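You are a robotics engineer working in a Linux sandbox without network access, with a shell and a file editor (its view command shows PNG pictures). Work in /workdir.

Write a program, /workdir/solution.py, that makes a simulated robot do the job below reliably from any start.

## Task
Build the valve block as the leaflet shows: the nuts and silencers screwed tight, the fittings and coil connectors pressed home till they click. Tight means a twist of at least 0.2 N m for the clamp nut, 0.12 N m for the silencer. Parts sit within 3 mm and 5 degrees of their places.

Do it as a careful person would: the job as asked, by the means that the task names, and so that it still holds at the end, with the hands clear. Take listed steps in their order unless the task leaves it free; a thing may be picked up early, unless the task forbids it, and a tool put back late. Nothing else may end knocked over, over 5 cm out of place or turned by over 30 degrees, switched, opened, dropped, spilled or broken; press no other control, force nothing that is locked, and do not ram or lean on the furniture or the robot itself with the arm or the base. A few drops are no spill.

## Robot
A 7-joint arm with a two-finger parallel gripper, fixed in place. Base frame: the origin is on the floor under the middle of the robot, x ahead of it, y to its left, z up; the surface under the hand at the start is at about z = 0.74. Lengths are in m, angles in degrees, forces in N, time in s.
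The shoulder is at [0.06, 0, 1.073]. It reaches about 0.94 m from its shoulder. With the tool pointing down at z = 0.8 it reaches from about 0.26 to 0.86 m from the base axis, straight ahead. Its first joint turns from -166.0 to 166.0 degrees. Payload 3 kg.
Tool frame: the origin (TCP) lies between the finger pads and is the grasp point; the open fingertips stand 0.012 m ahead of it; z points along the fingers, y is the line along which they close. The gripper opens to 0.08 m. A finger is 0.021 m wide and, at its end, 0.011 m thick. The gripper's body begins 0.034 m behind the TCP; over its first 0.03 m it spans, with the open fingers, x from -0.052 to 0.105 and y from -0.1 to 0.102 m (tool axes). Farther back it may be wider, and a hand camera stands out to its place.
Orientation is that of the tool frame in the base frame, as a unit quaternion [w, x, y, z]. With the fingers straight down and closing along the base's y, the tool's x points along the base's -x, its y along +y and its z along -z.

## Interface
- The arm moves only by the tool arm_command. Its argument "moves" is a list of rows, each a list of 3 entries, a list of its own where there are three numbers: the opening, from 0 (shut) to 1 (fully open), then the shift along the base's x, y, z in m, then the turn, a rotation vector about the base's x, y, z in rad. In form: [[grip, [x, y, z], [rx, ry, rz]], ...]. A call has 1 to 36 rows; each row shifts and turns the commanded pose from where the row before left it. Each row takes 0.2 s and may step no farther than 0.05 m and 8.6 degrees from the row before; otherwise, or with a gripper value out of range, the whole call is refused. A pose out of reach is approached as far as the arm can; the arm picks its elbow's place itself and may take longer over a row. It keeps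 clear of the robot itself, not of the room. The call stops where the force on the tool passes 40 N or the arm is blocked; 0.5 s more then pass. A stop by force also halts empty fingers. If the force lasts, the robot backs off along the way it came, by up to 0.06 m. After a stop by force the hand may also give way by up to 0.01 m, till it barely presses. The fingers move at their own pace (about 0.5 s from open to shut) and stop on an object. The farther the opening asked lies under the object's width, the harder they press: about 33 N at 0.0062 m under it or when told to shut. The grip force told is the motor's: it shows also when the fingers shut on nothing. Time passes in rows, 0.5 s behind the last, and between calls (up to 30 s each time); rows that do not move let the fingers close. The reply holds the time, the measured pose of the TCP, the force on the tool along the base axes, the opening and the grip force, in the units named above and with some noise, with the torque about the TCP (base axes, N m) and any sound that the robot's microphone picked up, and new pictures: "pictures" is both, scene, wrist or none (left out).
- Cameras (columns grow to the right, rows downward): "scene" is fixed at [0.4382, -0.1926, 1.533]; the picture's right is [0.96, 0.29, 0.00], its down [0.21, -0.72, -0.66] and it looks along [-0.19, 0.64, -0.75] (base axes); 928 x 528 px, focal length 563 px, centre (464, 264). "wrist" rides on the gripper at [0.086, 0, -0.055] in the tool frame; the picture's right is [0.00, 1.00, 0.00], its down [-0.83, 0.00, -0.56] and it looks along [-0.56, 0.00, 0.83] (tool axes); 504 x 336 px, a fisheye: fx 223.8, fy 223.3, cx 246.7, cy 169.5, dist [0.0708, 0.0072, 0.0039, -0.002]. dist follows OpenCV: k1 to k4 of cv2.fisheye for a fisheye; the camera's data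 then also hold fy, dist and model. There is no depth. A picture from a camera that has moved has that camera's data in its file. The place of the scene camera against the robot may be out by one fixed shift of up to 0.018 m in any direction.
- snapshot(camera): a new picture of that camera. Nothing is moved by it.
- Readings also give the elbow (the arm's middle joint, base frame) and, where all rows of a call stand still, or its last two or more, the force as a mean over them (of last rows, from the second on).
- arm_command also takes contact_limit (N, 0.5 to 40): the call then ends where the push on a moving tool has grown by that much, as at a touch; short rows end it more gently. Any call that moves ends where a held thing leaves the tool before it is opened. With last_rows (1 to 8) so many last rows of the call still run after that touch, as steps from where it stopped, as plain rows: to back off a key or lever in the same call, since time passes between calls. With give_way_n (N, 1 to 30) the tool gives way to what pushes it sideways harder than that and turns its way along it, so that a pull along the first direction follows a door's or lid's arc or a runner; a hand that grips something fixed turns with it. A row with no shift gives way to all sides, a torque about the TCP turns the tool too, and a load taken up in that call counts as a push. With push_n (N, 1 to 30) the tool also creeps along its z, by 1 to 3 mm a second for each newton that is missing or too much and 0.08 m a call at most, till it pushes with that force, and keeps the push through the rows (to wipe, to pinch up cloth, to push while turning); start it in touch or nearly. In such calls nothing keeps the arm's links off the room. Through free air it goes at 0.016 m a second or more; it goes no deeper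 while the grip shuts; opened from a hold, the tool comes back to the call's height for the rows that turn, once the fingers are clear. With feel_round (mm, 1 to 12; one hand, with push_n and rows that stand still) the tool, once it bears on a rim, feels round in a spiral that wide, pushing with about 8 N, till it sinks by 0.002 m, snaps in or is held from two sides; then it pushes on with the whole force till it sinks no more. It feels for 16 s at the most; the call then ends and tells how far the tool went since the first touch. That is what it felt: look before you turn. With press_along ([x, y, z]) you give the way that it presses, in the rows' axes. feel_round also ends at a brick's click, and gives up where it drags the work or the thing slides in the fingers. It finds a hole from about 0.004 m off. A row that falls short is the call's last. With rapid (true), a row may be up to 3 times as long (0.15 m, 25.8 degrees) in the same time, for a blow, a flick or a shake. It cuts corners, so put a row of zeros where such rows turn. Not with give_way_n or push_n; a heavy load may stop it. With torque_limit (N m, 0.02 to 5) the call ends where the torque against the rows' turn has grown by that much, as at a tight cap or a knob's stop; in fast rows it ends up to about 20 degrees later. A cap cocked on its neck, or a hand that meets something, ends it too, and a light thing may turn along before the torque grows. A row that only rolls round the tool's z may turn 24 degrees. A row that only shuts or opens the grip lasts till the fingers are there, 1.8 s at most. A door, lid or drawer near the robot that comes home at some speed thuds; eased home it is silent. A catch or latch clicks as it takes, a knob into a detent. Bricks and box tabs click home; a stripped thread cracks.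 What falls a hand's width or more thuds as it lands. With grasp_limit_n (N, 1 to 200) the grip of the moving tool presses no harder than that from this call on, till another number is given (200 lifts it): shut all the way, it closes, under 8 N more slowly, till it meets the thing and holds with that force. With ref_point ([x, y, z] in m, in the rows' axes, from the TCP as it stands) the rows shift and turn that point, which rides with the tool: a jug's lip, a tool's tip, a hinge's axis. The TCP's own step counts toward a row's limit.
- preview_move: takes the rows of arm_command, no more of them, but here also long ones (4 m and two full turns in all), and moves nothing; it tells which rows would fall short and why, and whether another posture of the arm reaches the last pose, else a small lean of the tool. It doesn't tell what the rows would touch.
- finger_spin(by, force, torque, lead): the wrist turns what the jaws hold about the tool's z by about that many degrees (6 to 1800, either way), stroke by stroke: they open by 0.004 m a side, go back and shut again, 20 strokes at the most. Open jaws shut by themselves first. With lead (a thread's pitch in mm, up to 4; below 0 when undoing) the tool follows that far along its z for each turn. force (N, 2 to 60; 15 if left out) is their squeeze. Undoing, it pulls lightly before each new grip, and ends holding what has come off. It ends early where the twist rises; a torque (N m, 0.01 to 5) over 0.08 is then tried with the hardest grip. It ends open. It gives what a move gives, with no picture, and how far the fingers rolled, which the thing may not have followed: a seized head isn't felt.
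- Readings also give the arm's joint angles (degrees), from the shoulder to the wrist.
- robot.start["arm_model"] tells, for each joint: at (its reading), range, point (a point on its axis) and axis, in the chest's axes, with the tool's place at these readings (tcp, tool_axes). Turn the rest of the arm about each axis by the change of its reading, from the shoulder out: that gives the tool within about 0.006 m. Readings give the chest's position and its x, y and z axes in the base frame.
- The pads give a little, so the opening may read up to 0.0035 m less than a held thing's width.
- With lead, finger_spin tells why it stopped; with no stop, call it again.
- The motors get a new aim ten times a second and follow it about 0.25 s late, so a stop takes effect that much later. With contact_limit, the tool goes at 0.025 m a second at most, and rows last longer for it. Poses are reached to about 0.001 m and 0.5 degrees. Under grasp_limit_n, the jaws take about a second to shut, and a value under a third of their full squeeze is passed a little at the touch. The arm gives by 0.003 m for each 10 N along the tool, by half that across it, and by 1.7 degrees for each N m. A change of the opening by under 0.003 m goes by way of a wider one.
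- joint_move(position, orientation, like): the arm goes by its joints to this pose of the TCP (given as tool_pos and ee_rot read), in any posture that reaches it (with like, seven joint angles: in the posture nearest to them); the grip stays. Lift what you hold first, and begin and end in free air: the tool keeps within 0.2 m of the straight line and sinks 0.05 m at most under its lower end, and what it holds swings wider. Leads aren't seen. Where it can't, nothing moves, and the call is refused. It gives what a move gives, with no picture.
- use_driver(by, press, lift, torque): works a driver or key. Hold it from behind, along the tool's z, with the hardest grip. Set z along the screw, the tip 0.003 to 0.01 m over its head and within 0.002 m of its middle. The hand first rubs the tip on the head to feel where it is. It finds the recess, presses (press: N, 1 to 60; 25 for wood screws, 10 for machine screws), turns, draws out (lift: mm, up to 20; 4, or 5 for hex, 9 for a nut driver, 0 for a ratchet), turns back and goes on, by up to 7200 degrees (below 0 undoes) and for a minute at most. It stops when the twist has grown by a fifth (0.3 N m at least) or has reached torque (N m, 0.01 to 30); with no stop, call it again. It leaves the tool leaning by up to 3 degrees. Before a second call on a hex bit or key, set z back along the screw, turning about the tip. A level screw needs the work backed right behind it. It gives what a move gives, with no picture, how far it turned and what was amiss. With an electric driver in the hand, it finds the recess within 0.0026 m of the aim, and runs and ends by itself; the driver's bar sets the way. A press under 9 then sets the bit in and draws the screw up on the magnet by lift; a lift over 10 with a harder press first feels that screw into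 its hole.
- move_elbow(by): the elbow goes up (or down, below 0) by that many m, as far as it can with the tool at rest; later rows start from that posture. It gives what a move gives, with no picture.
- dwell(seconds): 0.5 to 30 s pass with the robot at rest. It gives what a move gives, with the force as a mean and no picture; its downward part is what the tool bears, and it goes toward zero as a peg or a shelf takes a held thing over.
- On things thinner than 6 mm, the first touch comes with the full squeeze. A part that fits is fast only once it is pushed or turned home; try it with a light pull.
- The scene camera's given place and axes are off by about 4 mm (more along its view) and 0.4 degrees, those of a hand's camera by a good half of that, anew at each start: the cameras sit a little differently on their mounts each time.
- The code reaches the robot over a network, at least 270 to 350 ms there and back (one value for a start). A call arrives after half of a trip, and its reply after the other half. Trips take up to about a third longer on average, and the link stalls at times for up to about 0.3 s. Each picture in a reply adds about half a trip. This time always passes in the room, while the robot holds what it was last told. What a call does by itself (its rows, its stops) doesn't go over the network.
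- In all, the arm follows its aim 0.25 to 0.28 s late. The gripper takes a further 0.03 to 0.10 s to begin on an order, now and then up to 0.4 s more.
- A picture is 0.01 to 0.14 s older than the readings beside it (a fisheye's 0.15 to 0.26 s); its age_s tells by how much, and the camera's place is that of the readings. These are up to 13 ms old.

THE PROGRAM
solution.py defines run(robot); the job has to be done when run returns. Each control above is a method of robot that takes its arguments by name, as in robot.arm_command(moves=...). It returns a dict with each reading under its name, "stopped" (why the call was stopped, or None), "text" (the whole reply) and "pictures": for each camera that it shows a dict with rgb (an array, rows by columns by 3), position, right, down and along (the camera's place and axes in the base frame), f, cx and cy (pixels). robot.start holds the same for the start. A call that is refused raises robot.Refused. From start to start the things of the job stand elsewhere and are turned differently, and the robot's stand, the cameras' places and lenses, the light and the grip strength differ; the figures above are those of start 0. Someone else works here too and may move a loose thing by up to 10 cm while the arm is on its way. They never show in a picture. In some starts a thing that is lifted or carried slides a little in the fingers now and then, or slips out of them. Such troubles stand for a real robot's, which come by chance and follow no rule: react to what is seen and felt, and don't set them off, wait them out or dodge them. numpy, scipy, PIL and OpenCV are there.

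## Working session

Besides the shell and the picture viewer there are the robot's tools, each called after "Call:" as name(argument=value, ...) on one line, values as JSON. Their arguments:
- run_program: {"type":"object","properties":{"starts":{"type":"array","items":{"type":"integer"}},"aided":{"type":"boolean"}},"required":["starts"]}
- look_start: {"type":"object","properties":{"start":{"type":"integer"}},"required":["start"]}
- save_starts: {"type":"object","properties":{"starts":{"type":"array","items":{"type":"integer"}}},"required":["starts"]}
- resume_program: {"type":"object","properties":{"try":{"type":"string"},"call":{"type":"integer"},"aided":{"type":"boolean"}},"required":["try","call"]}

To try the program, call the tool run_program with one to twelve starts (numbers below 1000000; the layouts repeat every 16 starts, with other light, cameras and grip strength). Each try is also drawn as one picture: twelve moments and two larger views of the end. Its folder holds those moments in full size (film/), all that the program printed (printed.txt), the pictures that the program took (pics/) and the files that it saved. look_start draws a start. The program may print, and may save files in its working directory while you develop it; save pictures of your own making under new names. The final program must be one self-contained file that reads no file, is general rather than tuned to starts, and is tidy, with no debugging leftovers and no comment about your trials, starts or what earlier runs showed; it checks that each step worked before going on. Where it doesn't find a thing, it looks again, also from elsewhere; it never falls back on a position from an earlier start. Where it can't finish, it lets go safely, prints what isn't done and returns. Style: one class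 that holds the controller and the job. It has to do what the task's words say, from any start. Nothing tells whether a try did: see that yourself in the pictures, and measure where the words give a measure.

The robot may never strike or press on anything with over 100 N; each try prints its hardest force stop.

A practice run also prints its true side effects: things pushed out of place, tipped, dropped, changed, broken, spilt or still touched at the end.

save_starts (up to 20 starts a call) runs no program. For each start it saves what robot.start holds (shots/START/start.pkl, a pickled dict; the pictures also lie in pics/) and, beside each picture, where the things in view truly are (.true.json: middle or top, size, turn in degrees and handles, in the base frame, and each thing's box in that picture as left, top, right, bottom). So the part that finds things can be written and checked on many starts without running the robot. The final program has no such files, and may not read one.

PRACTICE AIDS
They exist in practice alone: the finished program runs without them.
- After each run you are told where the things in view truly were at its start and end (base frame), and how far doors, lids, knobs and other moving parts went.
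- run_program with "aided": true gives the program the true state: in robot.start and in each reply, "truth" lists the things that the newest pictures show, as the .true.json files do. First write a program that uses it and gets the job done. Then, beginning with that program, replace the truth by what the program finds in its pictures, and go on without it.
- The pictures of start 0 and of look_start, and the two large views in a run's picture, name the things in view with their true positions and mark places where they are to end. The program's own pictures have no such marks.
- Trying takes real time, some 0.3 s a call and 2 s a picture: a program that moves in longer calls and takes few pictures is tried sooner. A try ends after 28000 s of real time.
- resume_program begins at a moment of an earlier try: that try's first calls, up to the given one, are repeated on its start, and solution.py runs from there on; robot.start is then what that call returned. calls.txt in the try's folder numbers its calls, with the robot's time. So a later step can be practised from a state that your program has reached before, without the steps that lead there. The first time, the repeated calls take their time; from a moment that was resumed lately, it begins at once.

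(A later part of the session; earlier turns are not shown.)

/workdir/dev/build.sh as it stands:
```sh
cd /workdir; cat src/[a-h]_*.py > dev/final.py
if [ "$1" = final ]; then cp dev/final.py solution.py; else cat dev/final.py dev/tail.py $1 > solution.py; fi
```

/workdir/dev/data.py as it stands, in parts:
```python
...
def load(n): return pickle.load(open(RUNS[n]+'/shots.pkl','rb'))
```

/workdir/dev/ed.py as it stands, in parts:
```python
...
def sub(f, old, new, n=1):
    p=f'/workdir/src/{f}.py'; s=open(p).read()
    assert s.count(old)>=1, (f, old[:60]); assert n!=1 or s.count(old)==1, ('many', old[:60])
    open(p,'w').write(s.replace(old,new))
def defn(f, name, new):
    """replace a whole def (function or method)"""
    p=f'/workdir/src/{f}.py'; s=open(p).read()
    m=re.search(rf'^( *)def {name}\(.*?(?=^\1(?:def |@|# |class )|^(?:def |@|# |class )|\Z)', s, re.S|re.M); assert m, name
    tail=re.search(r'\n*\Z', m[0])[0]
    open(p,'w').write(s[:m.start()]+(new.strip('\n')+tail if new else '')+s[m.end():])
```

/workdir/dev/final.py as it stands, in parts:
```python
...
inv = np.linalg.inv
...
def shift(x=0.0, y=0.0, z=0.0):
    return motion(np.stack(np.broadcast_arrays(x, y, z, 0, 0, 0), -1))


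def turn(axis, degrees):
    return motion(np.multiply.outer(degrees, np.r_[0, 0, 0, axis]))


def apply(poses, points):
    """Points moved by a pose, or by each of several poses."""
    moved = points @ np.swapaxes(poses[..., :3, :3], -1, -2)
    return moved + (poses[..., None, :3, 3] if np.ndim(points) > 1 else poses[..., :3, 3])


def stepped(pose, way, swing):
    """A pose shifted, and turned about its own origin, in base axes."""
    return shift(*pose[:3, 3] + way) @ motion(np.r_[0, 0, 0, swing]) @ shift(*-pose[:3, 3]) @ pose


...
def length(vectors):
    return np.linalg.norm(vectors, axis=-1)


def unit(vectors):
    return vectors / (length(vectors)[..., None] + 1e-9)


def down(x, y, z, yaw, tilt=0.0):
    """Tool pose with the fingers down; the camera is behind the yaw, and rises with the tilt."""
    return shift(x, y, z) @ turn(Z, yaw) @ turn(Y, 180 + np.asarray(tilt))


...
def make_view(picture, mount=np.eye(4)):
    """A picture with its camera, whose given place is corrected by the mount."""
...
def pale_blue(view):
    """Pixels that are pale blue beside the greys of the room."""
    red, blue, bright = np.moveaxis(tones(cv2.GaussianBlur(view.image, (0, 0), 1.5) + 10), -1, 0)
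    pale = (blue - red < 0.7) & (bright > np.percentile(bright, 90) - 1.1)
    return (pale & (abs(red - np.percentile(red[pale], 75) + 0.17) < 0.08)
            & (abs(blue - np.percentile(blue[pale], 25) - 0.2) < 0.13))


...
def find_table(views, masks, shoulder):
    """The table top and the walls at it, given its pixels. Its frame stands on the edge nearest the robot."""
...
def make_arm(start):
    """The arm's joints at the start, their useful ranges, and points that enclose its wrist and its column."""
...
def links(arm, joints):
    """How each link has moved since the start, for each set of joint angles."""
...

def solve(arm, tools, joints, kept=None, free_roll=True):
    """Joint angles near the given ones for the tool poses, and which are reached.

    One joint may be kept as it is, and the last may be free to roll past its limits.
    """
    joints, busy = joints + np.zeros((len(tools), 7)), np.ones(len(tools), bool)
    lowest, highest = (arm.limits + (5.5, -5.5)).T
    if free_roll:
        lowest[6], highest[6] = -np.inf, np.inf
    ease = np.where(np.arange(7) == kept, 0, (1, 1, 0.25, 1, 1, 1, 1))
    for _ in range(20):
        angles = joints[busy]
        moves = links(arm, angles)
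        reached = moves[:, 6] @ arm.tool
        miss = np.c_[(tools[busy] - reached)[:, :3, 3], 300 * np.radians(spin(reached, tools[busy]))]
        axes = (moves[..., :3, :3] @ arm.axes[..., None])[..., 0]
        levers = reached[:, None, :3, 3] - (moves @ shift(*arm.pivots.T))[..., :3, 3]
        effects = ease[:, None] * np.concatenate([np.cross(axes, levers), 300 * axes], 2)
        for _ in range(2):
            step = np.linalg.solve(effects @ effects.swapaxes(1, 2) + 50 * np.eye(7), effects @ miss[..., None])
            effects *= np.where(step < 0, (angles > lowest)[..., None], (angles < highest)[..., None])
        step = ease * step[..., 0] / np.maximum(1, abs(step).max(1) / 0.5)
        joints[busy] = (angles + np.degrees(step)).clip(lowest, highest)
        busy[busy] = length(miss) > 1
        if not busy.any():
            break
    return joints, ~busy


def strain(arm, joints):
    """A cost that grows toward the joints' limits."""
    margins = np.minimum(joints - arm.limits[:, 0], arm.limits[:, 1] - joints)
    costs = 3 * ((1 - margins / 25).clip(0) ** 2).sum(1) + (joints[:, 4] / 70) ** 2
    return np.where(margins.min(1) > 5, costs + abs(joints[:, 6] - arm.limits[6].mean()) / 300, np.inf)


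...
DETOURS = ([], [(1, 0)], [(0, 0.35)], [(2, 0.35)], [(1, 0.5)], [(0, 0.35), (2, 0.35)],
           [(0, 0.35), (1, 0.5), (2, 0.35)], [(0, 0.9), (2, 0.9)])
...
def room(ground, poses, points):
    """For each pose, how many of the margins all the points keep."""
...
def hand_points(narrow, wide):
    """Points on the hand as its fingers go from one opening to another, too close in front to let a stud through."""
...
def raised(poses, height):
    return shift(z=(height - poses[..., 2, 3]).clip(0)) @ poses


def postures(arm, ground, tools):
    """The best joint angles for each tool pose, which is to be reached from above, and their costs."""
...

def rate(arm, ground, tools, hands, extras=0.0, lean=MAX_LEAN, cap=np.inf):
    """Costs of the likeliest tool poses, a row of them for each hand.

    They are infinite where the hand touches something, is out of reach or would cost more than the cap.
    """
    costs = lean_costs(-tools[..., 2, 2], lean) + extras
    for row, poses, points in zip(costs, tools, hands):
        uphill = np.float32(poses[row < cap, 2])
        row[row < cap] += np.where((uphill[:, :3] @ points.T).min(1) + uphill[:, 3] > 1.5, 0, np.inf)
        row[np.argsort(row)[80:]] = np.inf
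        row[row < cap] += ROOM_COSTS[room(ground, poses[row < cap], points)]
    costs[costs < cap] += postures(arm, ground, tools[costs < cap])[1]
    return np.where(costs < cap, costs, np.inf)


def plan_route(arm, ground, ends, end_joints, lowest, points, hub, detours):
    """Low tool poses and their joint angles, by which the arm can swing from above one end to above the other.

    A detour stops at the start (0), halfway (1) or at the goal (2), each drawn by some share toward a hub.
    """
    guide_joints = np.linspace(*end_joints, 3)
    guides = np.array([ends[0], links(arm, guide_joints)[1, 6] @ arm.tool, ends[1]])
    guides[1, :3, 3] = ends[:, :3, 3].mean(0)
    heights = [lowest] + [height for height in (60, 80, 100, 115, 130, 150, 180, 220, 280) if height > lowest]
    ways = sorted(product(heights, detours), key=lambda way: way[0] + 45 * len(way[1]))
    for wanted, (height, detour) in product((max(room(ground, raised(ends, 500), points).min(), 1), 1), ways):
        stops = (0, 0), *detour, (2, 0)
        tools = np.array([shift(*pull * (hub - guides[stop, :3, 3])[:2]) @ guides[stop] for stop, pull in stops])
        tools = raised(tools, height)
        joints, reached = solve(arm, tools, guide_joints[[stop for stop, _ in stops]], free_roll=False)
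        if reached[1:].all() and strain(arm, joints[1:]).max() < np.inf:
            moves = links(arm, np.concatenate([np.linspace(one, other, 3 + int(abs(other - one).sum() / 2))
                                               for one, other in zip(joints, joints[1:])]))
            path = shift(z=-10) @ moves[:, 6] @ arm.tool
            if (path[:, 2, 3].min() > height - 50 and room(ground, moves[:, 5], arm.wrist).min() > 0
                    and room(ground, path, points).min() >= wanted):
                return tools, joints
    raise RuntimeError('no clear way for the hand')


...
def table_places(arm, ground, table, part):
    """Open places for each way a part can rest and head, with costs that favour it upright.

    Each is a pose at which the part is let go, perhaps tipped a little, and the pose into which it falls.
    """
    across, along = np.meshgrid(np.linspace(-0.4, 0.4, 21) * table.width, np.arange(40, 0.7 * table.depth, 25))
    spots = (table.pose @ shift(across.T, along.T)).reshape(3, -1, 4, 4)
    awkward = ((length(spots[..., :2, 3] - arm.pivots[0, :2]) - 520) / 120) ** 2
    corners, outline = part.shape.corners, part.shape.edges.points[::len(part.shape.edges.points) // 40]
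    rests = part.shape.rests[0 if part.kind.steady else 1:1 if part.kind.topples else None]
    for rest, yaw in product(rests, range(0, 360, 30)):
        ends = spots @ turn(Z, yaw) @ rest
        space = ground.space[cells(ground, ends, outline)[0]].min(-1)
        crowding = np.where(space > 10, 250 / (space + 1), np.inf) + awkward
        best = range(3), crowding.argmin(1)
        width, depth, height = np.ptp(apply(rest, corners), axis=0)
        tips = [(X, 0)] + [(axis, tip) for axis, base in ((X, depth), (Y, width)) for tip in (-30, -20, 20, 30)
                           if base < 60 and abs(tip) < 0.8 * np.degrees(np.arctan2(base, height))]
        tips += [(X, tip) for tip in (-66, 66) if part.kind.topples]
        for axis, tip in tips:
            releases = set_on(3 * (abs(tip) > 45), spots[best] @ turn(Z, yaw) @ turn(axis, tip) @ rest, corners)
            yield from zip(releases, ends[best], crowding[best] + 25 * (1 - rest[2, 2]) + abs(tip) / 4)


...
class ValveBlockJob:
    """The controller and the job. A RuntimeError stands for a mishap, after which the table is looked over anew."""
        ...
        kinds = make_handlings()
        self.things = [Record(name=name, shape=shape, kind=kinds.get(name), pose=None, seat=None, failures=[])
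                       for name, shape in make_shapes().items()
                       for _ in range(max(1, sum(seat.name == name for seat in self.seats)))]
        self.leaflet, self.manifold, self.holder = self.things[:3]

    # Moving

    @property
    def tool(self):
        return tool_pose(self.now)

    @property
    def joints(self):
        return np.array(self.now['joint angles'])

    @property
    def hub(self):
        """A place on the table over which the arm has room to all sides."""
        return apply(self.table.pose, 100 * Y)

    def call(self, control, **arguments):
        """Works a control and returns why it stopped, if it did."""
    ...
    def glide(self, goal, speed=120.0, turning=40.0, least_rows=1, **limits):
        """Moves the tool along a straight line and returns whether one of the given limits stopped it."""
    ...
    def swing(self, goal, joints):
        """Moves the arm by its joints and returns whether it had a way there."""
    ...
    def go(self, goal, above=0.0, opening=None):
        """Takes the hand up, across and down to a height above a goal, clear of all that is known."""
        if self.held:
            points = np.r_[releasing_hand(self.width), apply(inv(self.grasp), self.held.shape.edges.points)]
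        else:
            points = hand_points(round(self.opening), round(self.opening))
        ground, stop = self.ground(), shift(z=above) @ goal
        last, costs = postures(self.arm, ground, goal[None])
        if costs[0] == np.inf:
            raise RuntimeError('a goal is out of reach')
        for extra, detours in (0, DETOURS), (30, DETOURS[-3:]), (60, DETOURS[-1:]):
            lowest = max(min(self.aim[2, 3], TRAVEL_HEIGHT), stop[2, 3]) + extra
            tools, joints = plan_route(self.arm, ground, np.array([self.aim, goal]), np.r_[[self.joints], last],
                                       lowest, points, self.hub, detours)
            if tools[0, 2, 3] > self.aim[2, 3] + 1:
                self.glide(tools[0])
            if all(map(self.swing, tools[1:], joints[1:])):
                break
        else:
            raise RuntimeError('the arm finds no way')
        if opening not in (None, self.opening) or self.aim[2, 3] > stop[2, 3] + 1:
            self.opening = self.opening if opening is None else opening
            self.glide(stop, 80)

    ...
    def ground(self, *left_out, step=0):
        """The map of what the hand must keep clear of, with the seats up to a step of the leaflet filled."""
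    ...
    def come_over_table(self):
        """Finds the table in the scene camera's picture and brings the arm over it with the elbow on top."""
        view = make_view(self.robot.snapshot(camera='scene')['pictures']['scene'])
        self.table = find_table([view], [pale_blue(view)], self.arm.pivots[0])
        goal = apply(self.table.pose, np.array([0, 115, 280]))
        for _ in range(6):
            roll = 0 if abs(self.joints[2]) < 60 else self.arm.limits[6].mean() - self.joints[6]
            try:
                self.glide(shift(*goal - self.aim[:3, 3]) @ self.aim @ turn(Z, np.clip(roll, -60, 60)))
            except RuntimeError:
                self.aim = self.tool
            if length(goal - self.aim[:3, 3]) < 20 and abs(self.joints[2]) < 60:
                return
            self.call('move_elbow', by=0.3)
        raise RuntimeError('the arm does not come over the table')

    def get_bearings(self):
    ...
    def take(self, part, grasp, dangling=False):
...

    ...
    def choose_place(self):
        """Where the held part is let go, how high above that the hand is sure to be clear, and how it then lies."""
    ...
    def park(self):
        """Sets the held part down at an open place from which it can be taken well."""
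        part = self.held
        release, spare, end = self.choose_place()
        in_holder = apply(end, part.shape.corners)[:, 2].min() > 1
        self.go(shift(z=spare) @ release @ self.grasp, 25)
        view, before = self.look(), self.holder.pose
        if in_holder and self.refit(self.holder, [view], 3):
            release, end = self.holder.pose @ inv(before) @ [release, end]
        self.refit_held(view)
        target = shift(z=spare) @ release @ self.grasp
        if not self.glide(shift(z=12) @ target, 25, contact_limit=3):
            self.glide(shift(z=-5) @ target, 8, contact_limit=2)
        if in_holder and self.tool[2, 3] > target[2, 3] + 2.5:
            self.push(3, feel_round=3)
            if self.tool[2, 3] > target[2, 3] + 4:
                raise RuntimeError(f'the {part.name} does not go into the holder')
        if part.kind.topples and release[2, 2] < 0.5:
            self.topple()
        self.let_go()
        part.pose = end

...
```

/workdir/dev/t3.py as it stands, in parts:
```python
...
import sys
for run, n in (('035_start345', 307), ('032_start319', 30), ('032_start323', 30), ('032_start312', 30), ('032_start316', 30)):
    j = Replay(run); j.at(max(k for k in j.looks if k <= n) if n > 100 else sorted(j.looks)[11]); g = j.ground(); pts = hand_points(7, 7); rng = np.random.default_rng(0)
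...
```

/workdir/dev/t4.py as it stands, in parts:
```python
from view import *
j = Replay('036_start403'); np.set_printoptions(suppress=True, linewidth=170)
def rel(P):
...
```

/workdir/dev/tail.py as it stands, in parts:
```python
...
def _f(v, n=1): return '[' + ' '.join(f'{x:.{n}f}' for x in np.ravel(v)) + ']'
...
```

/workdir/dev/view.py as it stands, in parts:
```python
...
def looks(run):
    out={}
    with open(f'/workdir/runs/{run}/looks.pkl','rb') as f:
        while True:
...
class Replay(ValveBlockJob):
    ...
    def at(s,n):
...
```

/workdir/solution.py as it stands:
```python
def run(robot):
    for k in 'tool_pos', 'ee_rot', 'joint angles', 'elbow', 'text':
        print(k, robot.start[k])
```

```bash
cd /workdir/dev; mkdir -p bak/src_036; cp ../src/* bak/src_036/; cat ed.py; cat > e1.py <<'E'
from ed import *
sub('h_job', '''        goal = apply(self.table.pose, np.array([0, 115, 280]))
        for _ in range(6):
            roll = 0 if abs(self.joints[2]) < 60 else self.arm.limits[6].mean() - self.joints[6]
            try:
                self.glide(shift(*goal - self.aim[:3, 3]) @ self.aim @ turn(Z, np.clip(roll, -60, 60)))
            except RuntimeError:
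                self.aim = self.tool
            if length(goal - self.aim[:3, 3]) < 20 and abs(self.joints[2]) < 60:
                return
            self.call('move_elbow', by=0.3)
        raise RuntimeError('the arm does not come over the table')
''', '''        goal = self.table.pose @ down(0, 115, 280, 90)
        for _ in range(3):
            roll = 0 if abs(self.joints[2]) < 60 else self.arm.limits[6].mean() - self.joints[6]
            try:
                self.glide(shift(*(goal - self.aim)[:3, 3]) @ self.aim @ turn(Z, np.clip(roll, -60, 60)))
            except RuntimeError:
                self.aim = self.tool
            if length((goal - self.aim)[:3, 3]) < 20 and abs(self.joints[2]) < 60:
                return
            self.call('move_elbow', by=0.3)
        for joints in np.linspace(self.joints, usual_posture(self.arm, self.ground(), goal), 5)[1:]:
            tool = raised(tools_at(self.arm, joints[None]), goal[2, 3])
            if not self.swing(tool[0], solve(self.arm, tool, joints)[0][0]):
                raise RuntimeError('the arm does not come over the table')
''')
sub('h_job', '''        last, costs = postures(self.arm, ground, goal[None])
        if costs[0] == np.inf:
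            raise RuntimeError('a goal is out of reach')
''', '''        end_joints = np.array([self.joints, usual_posture(self.arm, ground, goal)])
''')
sub('h_job', '''            tools, joints = plan_route(self.arm, ground, np.array([self.aim, goal]), np.r_[[self.joints], last],
                                       lowest, points, self.hub, detours)
            if tools[0, 2, 3] > self.aim[2, 3] + 1:
                self.glide(tools[0])
            if all(map(self.swing, tools[1:], joints[1:])):
                break
''', '''            tools, joints = plan_route(self.arm, ground, np.array([self.aim, goal]), end_joints,
                                       lowest, points, self.hub, detours)
            if tools[0, 2, 3] > self.aim[2, 3] + 1:
                self.glide(tools[0])
            if all(self.swing(*leg) for leg in legs(self.arm, tools, joints, 60 if self.held else 360)):
                break
''')
sub('h_job', '''        end_joints = np.array([self.joints, usual_posture(self.arm, ground, goal)])
        for extra, detours in (0, DETOURS), (30, DETOURS[-3:]), (60, DETOURS[-1:]):
''', '''        last = usual_posture(self.arm, ground, goal)
        for extra, detours in (0, DETOURS), (30, DETOURS[-3:]), (60, DETOURS[-1:]):
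''')
sub('h_job', "np.array([self.aim, goal]), end_joints,", "np.array([self.aim, goal]), np.array([self.joints, last]),")
sub('h_job', '''        if part.kind.topples and release[2, 2] < 0.5:
''', '''        self.width = max(self.width, 1000 * self.now['width'])
        if part.kind.topples and release[2, 2] < 0.5:
''')
sub('f_arm', '''def solve(arm, tools''', '''def tools_at(arm, joints):
    return links(arm, joints)[:, 6] @ arm.tool


def solve(arm, tools''')
sub('f_arm', '''def rate(arm, ground''', '''def usual_posture(arm, ground, tool):
    joints, costs = postures(arm, ground, tool[None])
    if costs[0] == np.inf:
        raise RuntimeError('a goal is out of reach')
    return joints[0]


def rate(arm, ground''')
sub('f_arm', '''def plan_route(arm''', '''def is_clear(arm, ground, one, other, points, floor, wanted):
    """Whether the arm can swing between two postures, be it on the joints' curve or with the tool going straight."""
    moves = links(arm, np.linspace(one, other, 3 + int(abs(other - one).sum() / 2)))
    curve = shift(z=-10) @ moves[:, 6] @ arm.tool
    chord = shift(*(np.linspace(curve[0], curve[-1], len(curve)) - curve)[:, :3, 3].T) @ curve
    return (curve[:, 2, 3].min() > floor and room(ground, moves[:, 5], arm.wrist).min() > 0
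            and all(room(ground, path, points).min() >= wanted for path in (curve, chord)))


def plan_route(arm''')
sub('f_arm', "links(arm, guide_joints)[1, 6] @ arm.tool", "tools_at(arm, guide_joints)[1]")
sub('f_arm', '''        if reached[1:].all() and strain(arm, joints[1:]).max() < np.inf:
            moves = links(arm, np.concatenate([np.linspace(one, other, 3 + int(abs(other - one).sum() / 2))
                                               for one, other in zip(joints, joints[1:])]))
            path = shift(z=-10) @ moves[:, 6] @ arm.tool
            if (path[:, 2, 3].min() > height - 50 and room(ground, moves[:, 5], arm.wrist).min() > 0
                    and room(ground, path, points).min() >= wanted):
                return tools, joints
    raise RuntimeError('no clear way for the hand')
''', '''        if (reached[1:].all() and strain(arm, joints[1:]).max() < np.inf
                and all(is_clear(arm, ground, *leg, points, height - 50, wanted) for leg in zip(joints, joints[1:]))):
            return tools, joints
    raise RuntimeError('no clear way for the hand')


def legs(arm, tools, joints, most_roll):
    """The stops of a route after its start, with more between them where a leaning hand would roll too far at once."""
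    for stop in range(1, len(tools)):
        roll = abs(joints[stop, 6] - joints[stop - 1, 6]) * (tools[stop - 1:stop + 1, 2, 2].max() > -0.98)
        between = np.linspace(joints[stop - 1], joints[stop], 2 + int(roll / most_roll))[1:-1]
        yield from zip(tools_at(arm, between), between)
        yield tools[stop], joints[stop]
''')
sub('g_plan', '''    spots = (table.pose @ shift(across.T, along.T)).reshape(3, -1, 4, 4)
    awkward = ((length(spots[..., :2, 3] - arm.pivots[0, :2]) - 520) / 120) ** 2
''', '''    grid = shift(across.T, along.T).reshape(3, -1, 4, 4)
    spots, to_walls = table.pose @ grid, [(grid[..., 3] @ wall.planes.T).max(-1) for wall in table.walls]
    awkward = ((length(spots[..., :2, 3] - arm.pivots[0, :2]) - 520) / 120) ** 2
    awkward += ((240 - np.min(to_walls, 0)).clip(0) / 45) ** 2
''')
E
python3 e1.py; sed -n '/^def shift/,/^def /p;/^def motion/,/^def /p;/^def solid/,/^def /p' ../src/a_geometry.py; cd ..; sh dev/build.sh; awk 'length>120' dev/final.py
```

```text
import re
def sub(f, old, new, n=1):
    p=f'/workdir/src/{f}.py'; s=open(p).read()
    assert s.count(old)>=1, (f, old[:60]); assert n!=1 or s.count(old)==1, ('many', old[:60])
    open(p,'w').write(s.replace(old,new))
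def defn(f, name, new):
    """replace a whole def (function or method)"""
    p=f'/workdir/src/{f}.py'; s=open(p).read()
    m=re.search(rf'^( *)def {name}\(.*?(?=^\1(?:def |@|# |class )|^(?:def |@|# |class )|\Z)', s, re.S|re.M); assert m, name
    tail=re.search(r'\n*\Z', m[0])[0]
    open(p,'w').write(s[:m.start()]+(new.strip('\n')+tail if new else '')+s[m.end():])
def motion(steps):
    """Poses from rows of a shift and a rotation vector."""
    steps = np.asarray(steps, float)
    poses = np.tile(np.eye(4), steps.shape[:-1] + (1, 1))
    turns = Rotation.from_rotvec(steps[..., 3:].reshape(-1, 3), degrees=True).as_matrix()
    poses[..., :3, :3] = turns.reshape(steps.shape[:-1] + (3, 3))
    poses[..., :3, 3] = steps[..., :3]
    return poses


def shift(x=0.0, y=0.0, z=0.0):
def shift(x=0.0, y=0.0, z=0.0):
    return motion(np.stack(np.broadcast_arrays(x, y, z, 0, 0, 0), -1))


def turn(axis, degrees):
def solid(colour, corners):
    """Convex solid with its bounding planes, triangles, and edges with the faces that meet there."""
    corners = np.array(corners, float)
    hull = ConvexHull(corners)
    face, side = np.nonzero(hull.neighbors > np.arange(len(hull.simplices))[:, None])
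    meeting = hull.equations[np.c_[face, hull.neighbors[face, side]], :3]
    ends = corners[hull.simplices[face[:, None], (side[:, None] + [1, 2]) % 3]]
    bent = (meeting[:, 0] * meeting[:, 1]).sum(1) < 0.9999
    return Record(colour=colour, corners=corners, edges=ends[bent], meeting=meeting[bent],
                  planes=np.unique(hull.equations.round(5), axis=0).astype(np.float32),
                  triangles=corners[hull.simplices], normals=hull.equations[:, :3])


def box(colour, width, depth, low, high, x=0.0, y=0.0):
```

```bash
cd /workdir/dev; export OMP_NUM_THREADS=1; cat ../dev/bak/src_036/[a-h]_*.py > old_final.py; cat > t6.py <<'E'
from view import *
import old_final, time, scipy
print(scipy.__version__)
for run in '032_start319','032_start323','032_start312','032_start316','036_start403','032_start313':
    try: j = Replay(run); j.at(sorted(j.looks)[11])
    except Exception as e: print(run, repr(e)); continue
    g = j.ground(); pts = hand_points(20, 27); rng = np.random.default_rng(0)
    def sample(z):
        while True:
            t = j.table.pose @ down(rng.uniform(-.45, .45) * j.table.width, rng.uniform(20, 400), z, rng.uniform(0, 360), 0)
            t = stepped(t, np.zeros(3), (z < 100) * rng.choice([0, 0, 10, 20, 30, 40]) * unit(np.r_[rng.normal(size=2), 0]))
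            c = rate(j.arm, g, t[None, None], [pts])[0, 0]
            if c < 20: return t, postures(j.arm, g, t[None])[0][0]
    res=[]; T=[0,0]; nl=[]
    for za, zb in (215, 30), (60, 215), (60, 30):
        for k in range(25):
            (a, qa), (b, qb) = sample(za), sample(zb); row=[]
            for i,f in enumerate((old_final.plan_route, plan_route)):
                t0=time.process_time()
                try:
                    t,q=f(j.arm, g, np.array([a, b]), np.array([qa, qb]), max(min(za, 140), zb, 60), pts, j.hub, DETOURS); row+=[t[-1,2,3],len(t)]
                    if i: nl.append(len(list(legs(j.arm,t,q,60))))
                except RuntimeError: row+=[999,0]
                T[i]+=time.process_time()-t0
            res.append(row)
    r=np.array(res); d=(r[:,0]!=r[:,2])|(r[:,1]!=r[:,3])
    print(run,'fail',(r[:,0]==999).sum(),(r[:,2]==999).sum(),'diff',r[d].round().astype(int).tolist(),np.round(T,1),np.bincount(nl),flush=True)
E
timeout 400 python3 t6.py
```

```text
1.16.1
032_start319 fail 0 0 diff [[80, 2, 100, 2], [100, 2, 115, 2], [80, 2, 115, 2], [60, 2, 80, 2]] [4.1 5.1] [ 0 49  7 11  3  4  1]
032_start323 fail 0 0 diff [[115, 2, 130, 2], [80, 2, 100, 2], [100, 2, 115, 2], [100, 2, 115, 2], [80, 2, 100, 2], [80, 2, 115, 2], [80, 2, 100, 2]] [4.6 6.2] [ 0 49 12  6  5  2  1]
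032_start312 fail 0 0 diff [[115, 2, 130, 2], [80, 2, 80, 3]] [3.5 5.1] [ 0 51 12  5  3  4]
032_start316 fail 0 0 diff [[60, 2, 80, 2]] [4.  5.1] [ 0 55 10  5  3  2]
036_start403 fail 0 0 diff [[115, 2, 130, 2], [80, 2, 100, 2], [100, 2, 115, 2], [100, 2, 115, 2], [80, 2, 100, 2], [80, 2, 115, 2], [80, 2, 100, 2]] [4.6 6. ] [ 0 51 11  6  4  2  1]
032_start313 fail 0 0 diff [] [1.8 3. ] [ 0 47 14  5  7  2]
```

```bash
cd /workdir; cat > dev/probe_start.py <<'E'

def run(robot):
    global _job
    _job = j = ValveBlockJob(robot)
    swing = j.swing
    def told(goal, joints):
        ok = swing(goal, joints); print(ok, _f(joints, 0), _f(j.joints, 0), _f(j.tool[:3, 3], 0), j.now['elbow'], 'leant' in j.now['text']); return ok
    j.swing = told
    j.come_over_table(); print('over', _f(j.joints, 0))
    j.go(j.table.pose @ down(0, 115, 215, 90)); print('go', _f(j.joints, 0), j.now['elbow'])
E
sh dev/build.sh dev/probe_start.py
```

```text
(no output)
```

Call:
run_program(starts=[401,1], aided=true)

```text
start 401: the program crashed; ended at 24 s after 9 calls; force stops 0; side effects: none; picture: runs/039_start401/film.png
truly, at the start (base frame, m): solenoid valve middle [0.342, 0.744, 0.763], turned 51.0 degrees; solenoid valve middle [0.204, 0.577, 0.763], turned -53.0 degrees; blanking block middle [0.266, 0.65, 0.753], turned -74.0 degrees; solenoid valve middle [0.151, 0.484, 0.763], turned 119.0 degrees; clamp bar middle [0.447, 0.395, 0.754], turned 148.0 degrees; clamp nut middle [0.583, 0.307, 0.748], turned -152.0 degrees; clamp nut middle [0.321, 0.228, 0.748], turned 152.0 degrees; silencer middle [0.589, 0.135, 0.752], turned 41.0 degrees; silencer middle [0.619, 0.257, 0.763], turned 42.0 degrees; push-in fitting middle [0.468, 0.088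, 0.756], turned 62.0 degrees; push-in fitting middle [0.356, 0.521, 0.756], turned -77.0 degrees; push-in fitting middle [0.566, 0.358, 0.756], turned -168.0 degrees; coil connector middle [0.078, 0.535, 0.753], turned 62.0 degrees; coil connector middle [0.141, 0.594, 0.753], turned 49.0 degrees; coil connector middle [0.369, 0.59, 0.753], turned -51.0 degrees
truly, at the end (base frame, m): solenoid valve middle [0.342, 0.744, 0.763], turned 51.0 degrees; solenoid valve middle [0.204, 0.577, 0.763], turned -53.0 degrees; blanking block middle [0.266, 0.65, 0.753], turned -74.0 degrees; solenoid valve middle [0.151, 0.484, 0.763], turned 119.0 degrees; clamp bar middle [0.447, 0.395, 0.754], turned 148.0 degrees; clamp nut middle [0.583, 0.307, 0.748], turned -152.0 degrees; clamp nut middle [0.321, 0.228, 0.748], turned 152.0 degrees; silencer middle [0.589, 0.135, 0.752], turned 41.0 degrees; silencer middle [0.619, 0.257, 0.763], turned 42.0 degrees; push-in fitting middle [0.468, 0.088, 0.756], turned 62.0 degrees; push-in fitting middle [0.356, 0.521, 0.756], turned -77.0 degrees; push-in fitting middle [0.566, 0.358, 0.756], turned -168.0 degrees; coil connector middle [0.078, 0.535, 0.753], turned 62.0 degrees; coil connector middle [0.141, 0.594, 0.753], turned 49.0 degrees; coil connector middle [0.369, 0.59, 0.753], turned -51.0 degrees; valve manifold middle [0.336, 0.357, 0.78], turned -45.0 degrees
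True [-58 30 116 137 -24 71 -73] [-58 30 116 137 -24 71 -73] [303 336 280] [0.1875, -0.0676, 1.3653] False
False [-28 -46 72 135 35 82 -92] [-58 30 116 137 -24 71 -73] [303 336 280] [0.1875, -0.0676, 1.3653] False
Traceback (most recent call last):
  File "solution.py", line 1897, in run
    j.come_over_table(); print('over', _f(j.joints, 0))
    ~~~~~~~~~~~~~~~~~^^
  File "solution.py", line 1845, in come_over_table
    return super().come_over_table()
           ~~~~~~~~~~~~~~~~~~~~~~~^^
  File "solution.py", line 1373, in come_over_table
    raise RuntimeError('the arm does not come over the table')
RuntimeError: the arm does not come over the table

start 1: the program ran to its end; ended at 32 s after 12 calls; force stops 0; side effects: none; picture: runs/039_start1/film.png
truly, at the start (base frame, m): solenoid valve middle [0.342, 0.744, 0.763], turned 51.0 degrees; solenoid valve middle [0.204, 0.577, 0.763], turned -53.0 degrees; blanking block middle [0.266, 0.65, 0.753], turned -74.0 degrees; solenoid valve middle [0.151, 0.484, 0.763], turned 119.0 degrees; clamp bar middle [0.447, 0.395, 0.754], turned 148.0 degrees; clamp nut middle [0.583, 0.307, 0.748], turned -152.0 degrees; clamp nut middle [0.321, 0.228, 0.748], turned 152.0 degrees; silencer middle [0.589, 0.135, 0.752], turned 41.0 degrees; silencer middle [0.619, 0.257, 0.763], turned 42.0 degrees; push-in fitting middle [0.468, 0.088, 0.756], turned 62.0 degrees; push-in fitting middle [0.356, 0.521, 0.756], turned -77.0 degrees; push-in fitting middle [0.566, 0.358, 0.756], turned -168.0 degrees; coil connector middle [0.078, 0.535, 0.753], turned 62.0 degrees; coil connector middle [0.141, 0.594, 0.753], turned 49.0 degrees; coil connector middle [0.369, 0.59, 0.753], turned -51.0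 degrees
truly, at the end (base frame, m): solenoid valve middle [0.342, 0.744, 0.763], turned 51.0 degrees; solenoid valve middle [0.204, 0.577, 0.763], turned -53.0 degrees; blanking block middle [0.266, 0.65, 0.753], turned -74.0 degrees; solenoid valve middle [0.151, 0.484, 0.763], turned 119.0 degrees; clamp bar middle [0.447, 0.395, 0.754], turned 148.0 degrees; clamp nut middle [0.583, 0.307, 0.748], turned -152.0 degrees; clamp nut middle [0.321, 0.228, 0.748], turned 152.0 degrees; silencer middle [0.589, 0.135, 0.752], turned 41.0 degrees; silencer middle [0.619, 0.257, 0.763], turned 42.0 degrees; push-in fitting middle [0.468, 0.088, 0.756], turned 62.0 degrees; push-in fitting middle [0.356, 0.521, 0.756], turned -77.0 degrees; push-in fitting middle [0.566, 0.358, 0.756], turned -168.0 degrees; coil connector middle [0.078, 0.535, 0.753], turned 62.0 degrees; coil connector middle [0.141, 0.594, 0.753], turned 49.0 degrees; coil connector middle [0.369, 0.59, 0.753], turned -51.0 degrees; valve manifold middle [0.336, 0.357, 0.78], turned -45.0 degrees
True [-62 26 117 137 -21 68 -78] [-60 28 116 137 -23 69 -76] [322 335 280] [0.1808, -0.0651, 1.3659] False
True [-30 -44 73 134 35 80 -93] [-28 -40 72 135 31 78 -90] [326 319 280] [-0.0656, 0.1532, 1.3324] False
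True [11 -15 39 138 4 63 -32] [13 -15 37 138 3 62 -32] [341 324 280] [0.0305, 0.0446, 1.3959] False
True [51 -14 0 143 -0 52 6] [49 -14 2 142 0 52 5] [340 343 280] [0.0595, 0.0031, 1.4005] False
over [49 -14 2 142 0 52 5]
True [51 -8 -0 147 -0 41 6] [49 -8 2 146 0 41 5] [340 343 215] [0.0828, 0.0336, 1.3994] False
go [49 -8 2 146 0 41 5] [0.0828, 0.0336, 1.3994]
```

```bash
cd /workdir/dev; cat > e2.py <<'E'
from ed import *
defn('h_job', 'come_over_table', '''
    def come_over_table(self):
        """Finds the table in the scene camera's picture and brings the arm over it with the elbow on top.

        The hand goes far enough out for the upper arm to lean forward, so that the shoulder unwinds as the elbow rises.
        """
        view = make_view(self.robot.snapshot(camera='scene')['pictures']['scene'])
        self.table = find_table([view], [pale_blue(view)], self.arm.pivots[0])
        shoulder = apply(inv(self.table.pose), self.arm.pivots[0])
        goal = self.table.pose @ down(0, max(shoulder[1] + 620, 115), 280, 90)
        for _ in range(5):
            roll = 0 if abs(self.joints[2]) < 60 else self.arm.limits[6].mean() - self.joints[6]
            try:
                self.glide(shift(*(goal - self.aim)[:3, 3]) @ self.aim @ turn(Z, np.clip(roll, -60, 60)))
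            except RuntimeError:
                self.aim = self.tool
            if length((goal - self.aim)[:3, 3]) < 20 and abs(self.joints[2]) < 60:
                return
            self.call('move_elbow', by=0.3)
        stops = np.linspace(self.joints, usual_posture(self.arm, self.ground(), goal), 5)[1:]
        if not all(map(self.swing, raised(tools_at(self.arm, stops), 200), stops)):
            raise RuntimeError('the arm does not come over the table')
''')
E
python3 e2.py; cd ..; cat > dev/probe_start.py <<'E'

def run(robot):
    global _job
    _job = j = ValveBlockJob(robot)
    call = j.call
    def told(control, **a):
        try: return call(control, **a)
        finally: print(control, _f(j.joints, 0), _f(j.tool[:3, 3], 0), j.now['elbow'], 'leant' in j.now['text'])
    j.call = told
    j.come_over_table(); print('over', _f(j.joints, 0), apply(inv(j.table.pose), j.arm.pivots[0]))
    j.go(j.table.pose @ down(0, 115, 215, 90)); print('go', _f(j.joints, 0), j.now['elbow'])
    if abs(j.arm.rest[2]) > 100:
        j.go(j.table.pose @ down(0, 115, 280, 90))
        stops = np.linspace(j.joints, [-100, 18, 153, 144, -10, 53, -120], 5)[1:]
        print('flip', list(map(j.swing, tools_at(j.arm, stops), stops)))
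        j.come_over_table(); print('over', _f(j.joints, 0))
        j.go(j.table.pose @ down(0, 115, 215, 90)); print('go', _f(j.joints, 0), j.now['elbow'])
E
sh dev/build.sh dev/probe_start.py; cd dev; cat > t7.py <<'E'
from view import *
import glob
seen={}
for f in sorted(glob.glob('/workdir/runs/0[23]*/looks.pkl')):
    run=f.split('/')[-2]; n=int(run.split('start')[1])
    try: s=pickle.load(open(f,'rb')); st=pickle.load(open(f.replace('looks','start'),'rb'))
    except Exception: continue
    t=s['table']; sh=apply(inv(t['pose']),make_arm(st).pivots[0]); seen[n%16]=(sh.round(),round(t['width']),round(t['depth']),len(t['walls']))
for k in sorted(seen): print(k,*seen[k])
E
python3 t7.py
```

```text
0 [  91. -276.  333.] 697 618 2
1 [  45. -320.  333.] 697 621 2
2 [  -4. -284.  333.] 701 629 2
3 [  56. -366.  333.] 697 626 2
4 [  54. -327.  333.] 699 617 2
5 [  89. -367.  333.] 702 620 2
6 [ 142. -365.  333.] 703 651 2
7 [ 146. -316.  333.] 698 626 2
8 [  91. -324.  333.] 696 617 2
9 [ 261. -175.  333.] 694 621 2
10 [  64. -439.  333.] 707 626 2
11 [  94. -420.  333.] 698 619 2
12 [ 172. -329.  333.] 713 619 2
13 [ 190. -358.  333.] 704 615 2
14 [  49. -356.  333.] 697 620 2
15 [   2. -374.  333.] 703 623 2
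```

Call:
run_program(starts=[401,301,22], aided=true)

```text
start 401: the program ran to its end; ended at 61 s after 29 calls; force stops 0; side effects: none; picture: runs/040_start401/film.png
truly, at the start (base frame, m): solenoid valve middle [0.342, 0.744, 0.763], turned 51.0 degrees; solenoid valve middle [0.204, 0.577, 0.763], turned -53.0 degrees; blanking block middle [0.266, 0.65, 0.753], turned -74.0 degrees; solenoid valve middle [0.151, 0.484, 0.763], turned 119.0 degrees; clamp bar middle [0.447, 0.395, 0.754], turned 148.0 degrees; clamp nut middle [0.583, 0.307, 0.748], turned -152.0 degrees; clamp nut middle [0.321, 0.228, 0.748], turned 152.0 degrees; silencer middle [0.589, 0.135, 0.752], turned 41.0 degrees; silencer middle [0.619, 0.257, 0.763], turned 42.0 degrees; push-in fitting middle [0.468, 0.088, 0.756], turned 62.0 degrees; push-in fitting middle [0.356, 0.521, 0.756], turned -77.0 degrees; push-in fitting middle [0.566, 0.358, 0.756], turned -168.0 degrees; coil connector middle [0.078, 0.535, 0.753], turned 62.0 degrees; coil connector middle [0.141, 0.594, 0.753], turned 49.0 degrees; coil connector middle [0.369, 0.59, 0.753], turned -51.0 degrees
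truly, at the end (base frame, m): solenoid valve middle [0.342, 0.744, 0.763], turned 51.0 degrees; solenoid valve middle [0.204, 0.577, 0.763], turned -53.0 degrees; blanking block middle [0.266, 0.65, 0.753], turned -74.0 degrees; solenoid valve middle [0.151, 0.484, 0.763], turned 119.0 degrees; clamp bar middle [0.447, 0.395, 0.754], turned 148.0 degrees; clamp nut middle [0.583, 0.307, 0.748], turned -152.0 degrees; clamp nut middle [0.321, 0.228, 0.748], turned 152.0 degrees; silencer middle [0.589, 0.135, 0.752], turned 41.0 degrees; silencer middle [0.619, 0.257, 0.763], turned 42.0 degrees; push-in fitting middle [0.468, 0.088, 0.756], turned 62.0 degrees; push-in fitting middle [0.356, 0.521, 0.756], turned -77.0 degrees; push-in fitting middle [0.566, 0.358, 0.756], turned -168.0 degrees; coil connector middle [0.078, 0.535, 0.753], turned 62.0 degrees; coil connector middle [0.141, 0.594, 0.753], turned 49.0 degrees; coil connector middle [0.369, 0.59, 0.753], turned -51.0 degrees; valve manifold middle [0.336, 0.357, 0.78], turned -45.0 degrees
arm_command [-10 86 106 99 -83 105 -209] [455 481 280] [0.3836, 0.0256, 1.1162] False
move_elbow [-10 86 106 100 -83 105 -209] [455 481 281] [0.3835, 0.0207, 1.1198] False
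arm_command [-12 80 102 100 -78 100 -149] [455 481 281] [0.3779, 0.0172, 1.1444] False
move_elbow [14 20 41 106 -15 60 -180] [454 481 281] [0.2106, 0.0907, 1.3454] False
arm_command [14 20 41 106 -15 60 -180] [455 481 281] [0.2106, 0.0907, 1.3454] False
over [14 20 41 106 -15 60 -180] [  50.94905555 -317.43634923  332.8       ]
joint_move [50 -9 3 148 1 41 6] [324 346 215] [0.0745, 0.0266, 1.396] False
go [50 -9 3 148 1 41 6] [0.0745, 0.0266, 1.396]
arm_command [53 -15 0 144 0 51 7] [324 347 278] [0.0563, -0.0023, 1.3988] False
joint_move [52 -16 0 144 0 52 6] [324 346 280] [0.0541, -0.0039, 1.398] False
joint_move [20 -7 33 144 -4 52 -24] [326 322 206] [0.0721, 0.053, 1.3957] False
joint_move [-0 0 53 144 -4 52 -58] [307 315 162] [0.113, 0.0643, 1.3884] False
joint_move [-58 12 110 144 -10 53 -86] [301 333 192] [0.1457, 0.0123, 1.3907] False
joint_move [-92 20 145 144 -14 53 -117] [322 342 280] [0.1047, -0.0448, 1.3924] False
flip [True, True, True, True]
arm_command [-88 -22 134 105 18 62 -81] [456 481 279] [0.1112, 0.1714, 1.3414] False
move_elbow [-101 -18 149 105 11 60 -77] [456 481 280] [0.1337, 0.1531, 1.3534] False
arm_command [-92 -20 138 105 16 61 -48] [455 481 279] [0.1182, 0.1662, 1.3484] False
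move_elbow [-104 -18 152 105 10 60 -44] [455 480 279] [0.1358, 0.1507, 1.3526] False
arm_command [-104 -18 152 105 10 60 -45] [456 480 280] [0.1363, 0.1513, 1.3501] False
move_elbow [-104 -18 152 105 10 60 -45] [456 481 280] [0.1363, 0.1513, 1.3501] False
arm_command [-104 -18 152 105 10 60 -45] [456 480 280] [0.1363, 0.1513, 1.3501] False
move_elbow [-104 -18 152 105 10 60 -45] [456 480 280] [0.1363, 0.1513, 1.3501] False
arm_command [-101 -18 149 105 11 60 -46] [456 480 280] [0.1345, 0.1535, 1.3531] False
move_elbow [-101 -18 149 105 11 60 -46] [456 480 280] [0.1345, 0.1535, 1.3531] False
joint_move [-61 -11 109 105 10 60 -35] [445 486 408] [0.0856, 0.1114, 1.3776] False
joint_move [-26 -2 75 106 6 60 -21] [449 473 452] [0.1053, 0.0645, 1.3874] False
joint_move [12 7 38 106 3 59 -8] [460 475 388] [0.15, 0.0714, 1.3795] False
joint_move [46 15 4 106 -1 59 5] [455 480 280] [0.1678, 0.1206, 1.3579] False
over [46 15 4 106 -1 59 5]
joint_move [53 -9 -1 148 -1 41 7] [325 345 215] [0.0831, 0.0276, 1.3998] False
go [53 -9 -1 148 -1 41 7] [0.0831, 0.0276, 1.3998]

start 301: the program ran to its end; ended at 13 s after 3 calls; force stops 0; side effects: none; picture: runs/040_start301/film.png
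truly, at the start (base frame, m): solenoid valve middle [0.282, 0.838, 0.763], turned 39.0 degrees; solenoid valve middle [0.033, 0.685, 0.763], turned -178.0 degrees; blanking block middle [0.131, 0.724, 0.753], turned 9.0 degrees; solenoid valve middle [0.297, 0.714, 0.763], turned -72.0 degrees; clamp bar middle [0.399, 0.595, 0.757], turned -50.0 degrees; clamp nut middle [0.267, 0.642, 0.748], turned -42.0 degrees; clamp nut middle [0.541, 0.511, 0.748], turned -142.0 degrees; silencer middle [0.605, 0.456, 0.763], turned 40.0 degrees; silencer middle [0.431, 0.47, 0.763], turned -15.0 degrees; push-in fitting middle [0.324, 0.573, 0.756], turned -26.0 degrees; push-in fitting middle [0.309, 0.335, 0.756], turned -13.0 degrees; push-in fitting middle [0.428, 0.241, 0.756], turned -59.0 degrees; coil connector middle [0.18, 0.809, 0.753], turned 104.0 degrees; coil connector middle [0.152, 0.651, 0.753], turned -30.0 degrees; coil connector middle [0.267, 0.761, 0.753], turned 70.0 degrees; valve manifold middle [0.265, 0.498, 0.78], turned -45.0 degrees
truly, at the end (base frame, m): solenoid valve middle [0.282, 0.838, 0.763], turned 39.0 degrees; solenoid valve middle [0.033, 0.685, 0.763], turned -178.0 degrees; blanking block middle [0.131, 0.724, 0.753], turned 9.0 degrees; solenoid valve middle [0.297, 0.714, 0.763], turned -72.0 degrees; clamp bar middle [0.399, 0.595, 0.757], turned -50.0 degrees; clamp nut middle [0.267, 0.642, 0.748], turned -42.0 degrees; clamp nut middle [0.541, 0.511, 0.748], turned -142.0 degrees; silencer middle [0.605, 0.456, 0.763], turned 40.0 degrees; silencer middle [0.431, 0.47, 0.763], turned -15.0 degrees; push-in fitting middle [0.324, 0.573, 0.756], turned -26.0 degrees; push-in fitting middle [0.309, 0.335, 0.756], turned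 -13.0 degrees; push-in fitting middle [0.428, 0.241, 0.756], turned -59.0 degrees; coil connector middle [0.18, 0.809, 0.753], turned 104.0 degrees; coil connector middle [0.152, 0.651, 0.753], turned -30.0 degrees; coil connector middle [0.267, 0.761, 0.753], turned 70.0 degrees; valve manifold middle [0.265, 0.498, 0.78], turned -45.0 degrees
arm_command [26 28 46 97 -22 64 18] [341 589 279] [0.2144, 0.1396, 1.3238] False
over [26 28 46 97 -22 64 18] [ 214.07345224 -367.83267059  333.1       ]
joint_move [64 6 6 130 -1 44 24] [246 494 215] [0.1006, 0.1029, 1.3799] False
go [64 6 6 130 -1 44 24] [0.1006, 0.1029, 1.3799]

start 22: the program ran to its end; ended at 12 s after 3 calls; force stops 0; side effects: none; picture: runs/040_start22/film.png
truly, at the start (base frame, m): solenoid valve middle [0.702, 0.445, 0.763], turned 7.0 degrees; solenoid valve middle [0.577, 0.382, 0.763], turned -167.0 degrees; blanking block middle [0.79, 0.261, 0.753], turned -98.0 degrees; solenoid valve middle [0.725, 0.31, 0.763], turned -18.0 degrees; clamp bar middle [0.694, 0.154, 0.745], turned -89.0 degrees; clamp nut middle [0.813, 0.047, 0.748], turned 73.0 degrees; clamp nut middle [0.792, -0.097, 0.748], turned 99.0 degrees; silencer middle [0.722, -0.065, 0.763], turned -2.0 degrees; silencer middle [0.597, -0.163, 0.763], turned -82.0 degrees; push-in fitting middle [0.502, -0.153, 0.756], turned 116.0 degrees; push-in fitting middle [0.509, -0.011, 0.756], turned -90.0 degrees; push-in fitting middle [0.508, 0.088, 0.756], turned 78.0 degrees; coil connector middle [0.787, 0.193, 0.753], turned 44.0 degrees; coil connector middle [0.771, 0.372, 0.753], turned 114.0 degrees; coil connector middle [0.816, 0.411, 0.753], turned 42.0 degrees; parts holder middle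 [0.615, -0.08, 0.748], turned -90.0 degrees
truly, at the end (base frame, m): solenoid valve middle [0.702, 0.445, 0.763], turned 7.0 degrees; solenoid valve middle [0.577, 0.382, 0.763], turned -167.0 degrees; blanking block middle [0.79, 0.261, 0.753], turned -98.0 degrees; solenoid valve middle [0.725, 0.31, 0.763], turned -18.0 degrees; clamp bar middle [0.694, 0.154, 0.745], turned -89.0 degrees; clamp nut middle [0.813, 0.047, 0.748], turned 73.0 degrees; clamp nut middle [0.792, -0.097, 0.748], turned 99.0 degrees; silencer middle [0.722, -0.065, 0.763], turned -2.0 degrees; silencer middle [0.597, -0.163, 0.763], turned -82.0 degrees; push-in fitting middle [0.502, -0.153, 0.756], turned 116.0 degrees; push-in fitting middle [0.509, -0.011, 0.756], turned -90.0 degrees; push-in fitting middle [0.508, 0.088, 0.756], turned 78.0 degrees; coil connector middle [0.787, 0.193, 0.753], turned 44.0 degrees; coil connector middle [0.771, 0.372, 0.753], turned 114.0 degrees; coil connector middle [0.816, 0.411, 0.753], turned 42.0 degrees; valve manifold middle [0.59, 0.165, 0.78], turned -90.0 degrees
arm_command [36 20 -24 101 9 61 9] [680 160 279] [0.2252, 0.0768, 1.3463] False
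over [36 20 -24 101 9 61 9] [ 158.60405274 -423.22821522  332.9       ]
joint_move [17 11 -1 123 0 46 16] [598 160 215] [0.1915, 0.0406, 1.3678] False
go [17 11 -1 123 0 46 16] [0.1915, 0.0406, 1.3678]
```

```bash
cd /workdir/dev; cat > e3.py <<'E'
from ed import *
sub('h_job', '''        The hand goes far enough out for the upper arm to lean forward, so that the shoulder unwinds as the elbow rises.
''', '''        A twisted shoulder unwinds as the elbow rises, if the hand is far enough out for the upper arm to lean forward.
''')
sub('h_job', '''        shoulder = apply(inv(self.table.pose), self.arm.pivots[0])
        goal = self.table.pose @ down(0, max(shoulder[1] + 620, 115), 280, 90)
        for _ in range(5):
            roll = 0 if abs(self.joints[2]) < 60 else self.arm.limits[6].mean() - self.joints[6]
''', '''        far_out = apply(inv(self.table.pose), self.arm.pivots[0])[1] + 620
        goal = self.table.pose @ down(0, far_out if self.twisted else 115, 280, 90)
        for _ in range(5):
            roll = self.arm.limits[6].mean() - self.joints[6] if self.twisted else 0
''')
sub('h_job', "< 20 and abs(self.joints[2]) < 60:", "< 20 and not self.twisted:")
sub('h_job', '''    @property
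    def hub(self):''', '''    @property
    def twisted(self):
        return abs(self.joints[2]) > 60

    @property
    def hub(self):''')
E
python3 e3.py; cd ..; sh dev/build.sh; awk 'length>120' dev/final.py; python3 -m pyflakes dev/final.py 2>/dev/null; cd dev; cat > t8.py <<'E'
from view import *
import old_final, time
for run,n in ('036_start403',644),('036_start403',709),('036_start411',392):
    j = Replay(run); j.at(n)
    name='connector' if n>600 else 'clamp bar'
    part = [t for t in j.things if t.name == name and not t.seat][0]
    j.take(part, inv(part.pose) @ shift(z=-30.5) @ j.tool); j.width = 21.6 if n>600 else 9.7
    t0=time.time(); r, spare, end = j.choose_place(); print(run, n, (inv(j.table.pose)@r)[:3,3].round(), spare, r[2,2].round(2), round(time.time()-t0,1))
E
OMP_NUM_THREADS=1 python3 t8.py
```

```text
036_start403 644 [167. 290.   5.] 0 0.87 1.4
036_start403 709 [167. 290.   5.] 0 0.87 1.4
036_start411 392 [195. 315.  10.] 0 0.41 2.1
```

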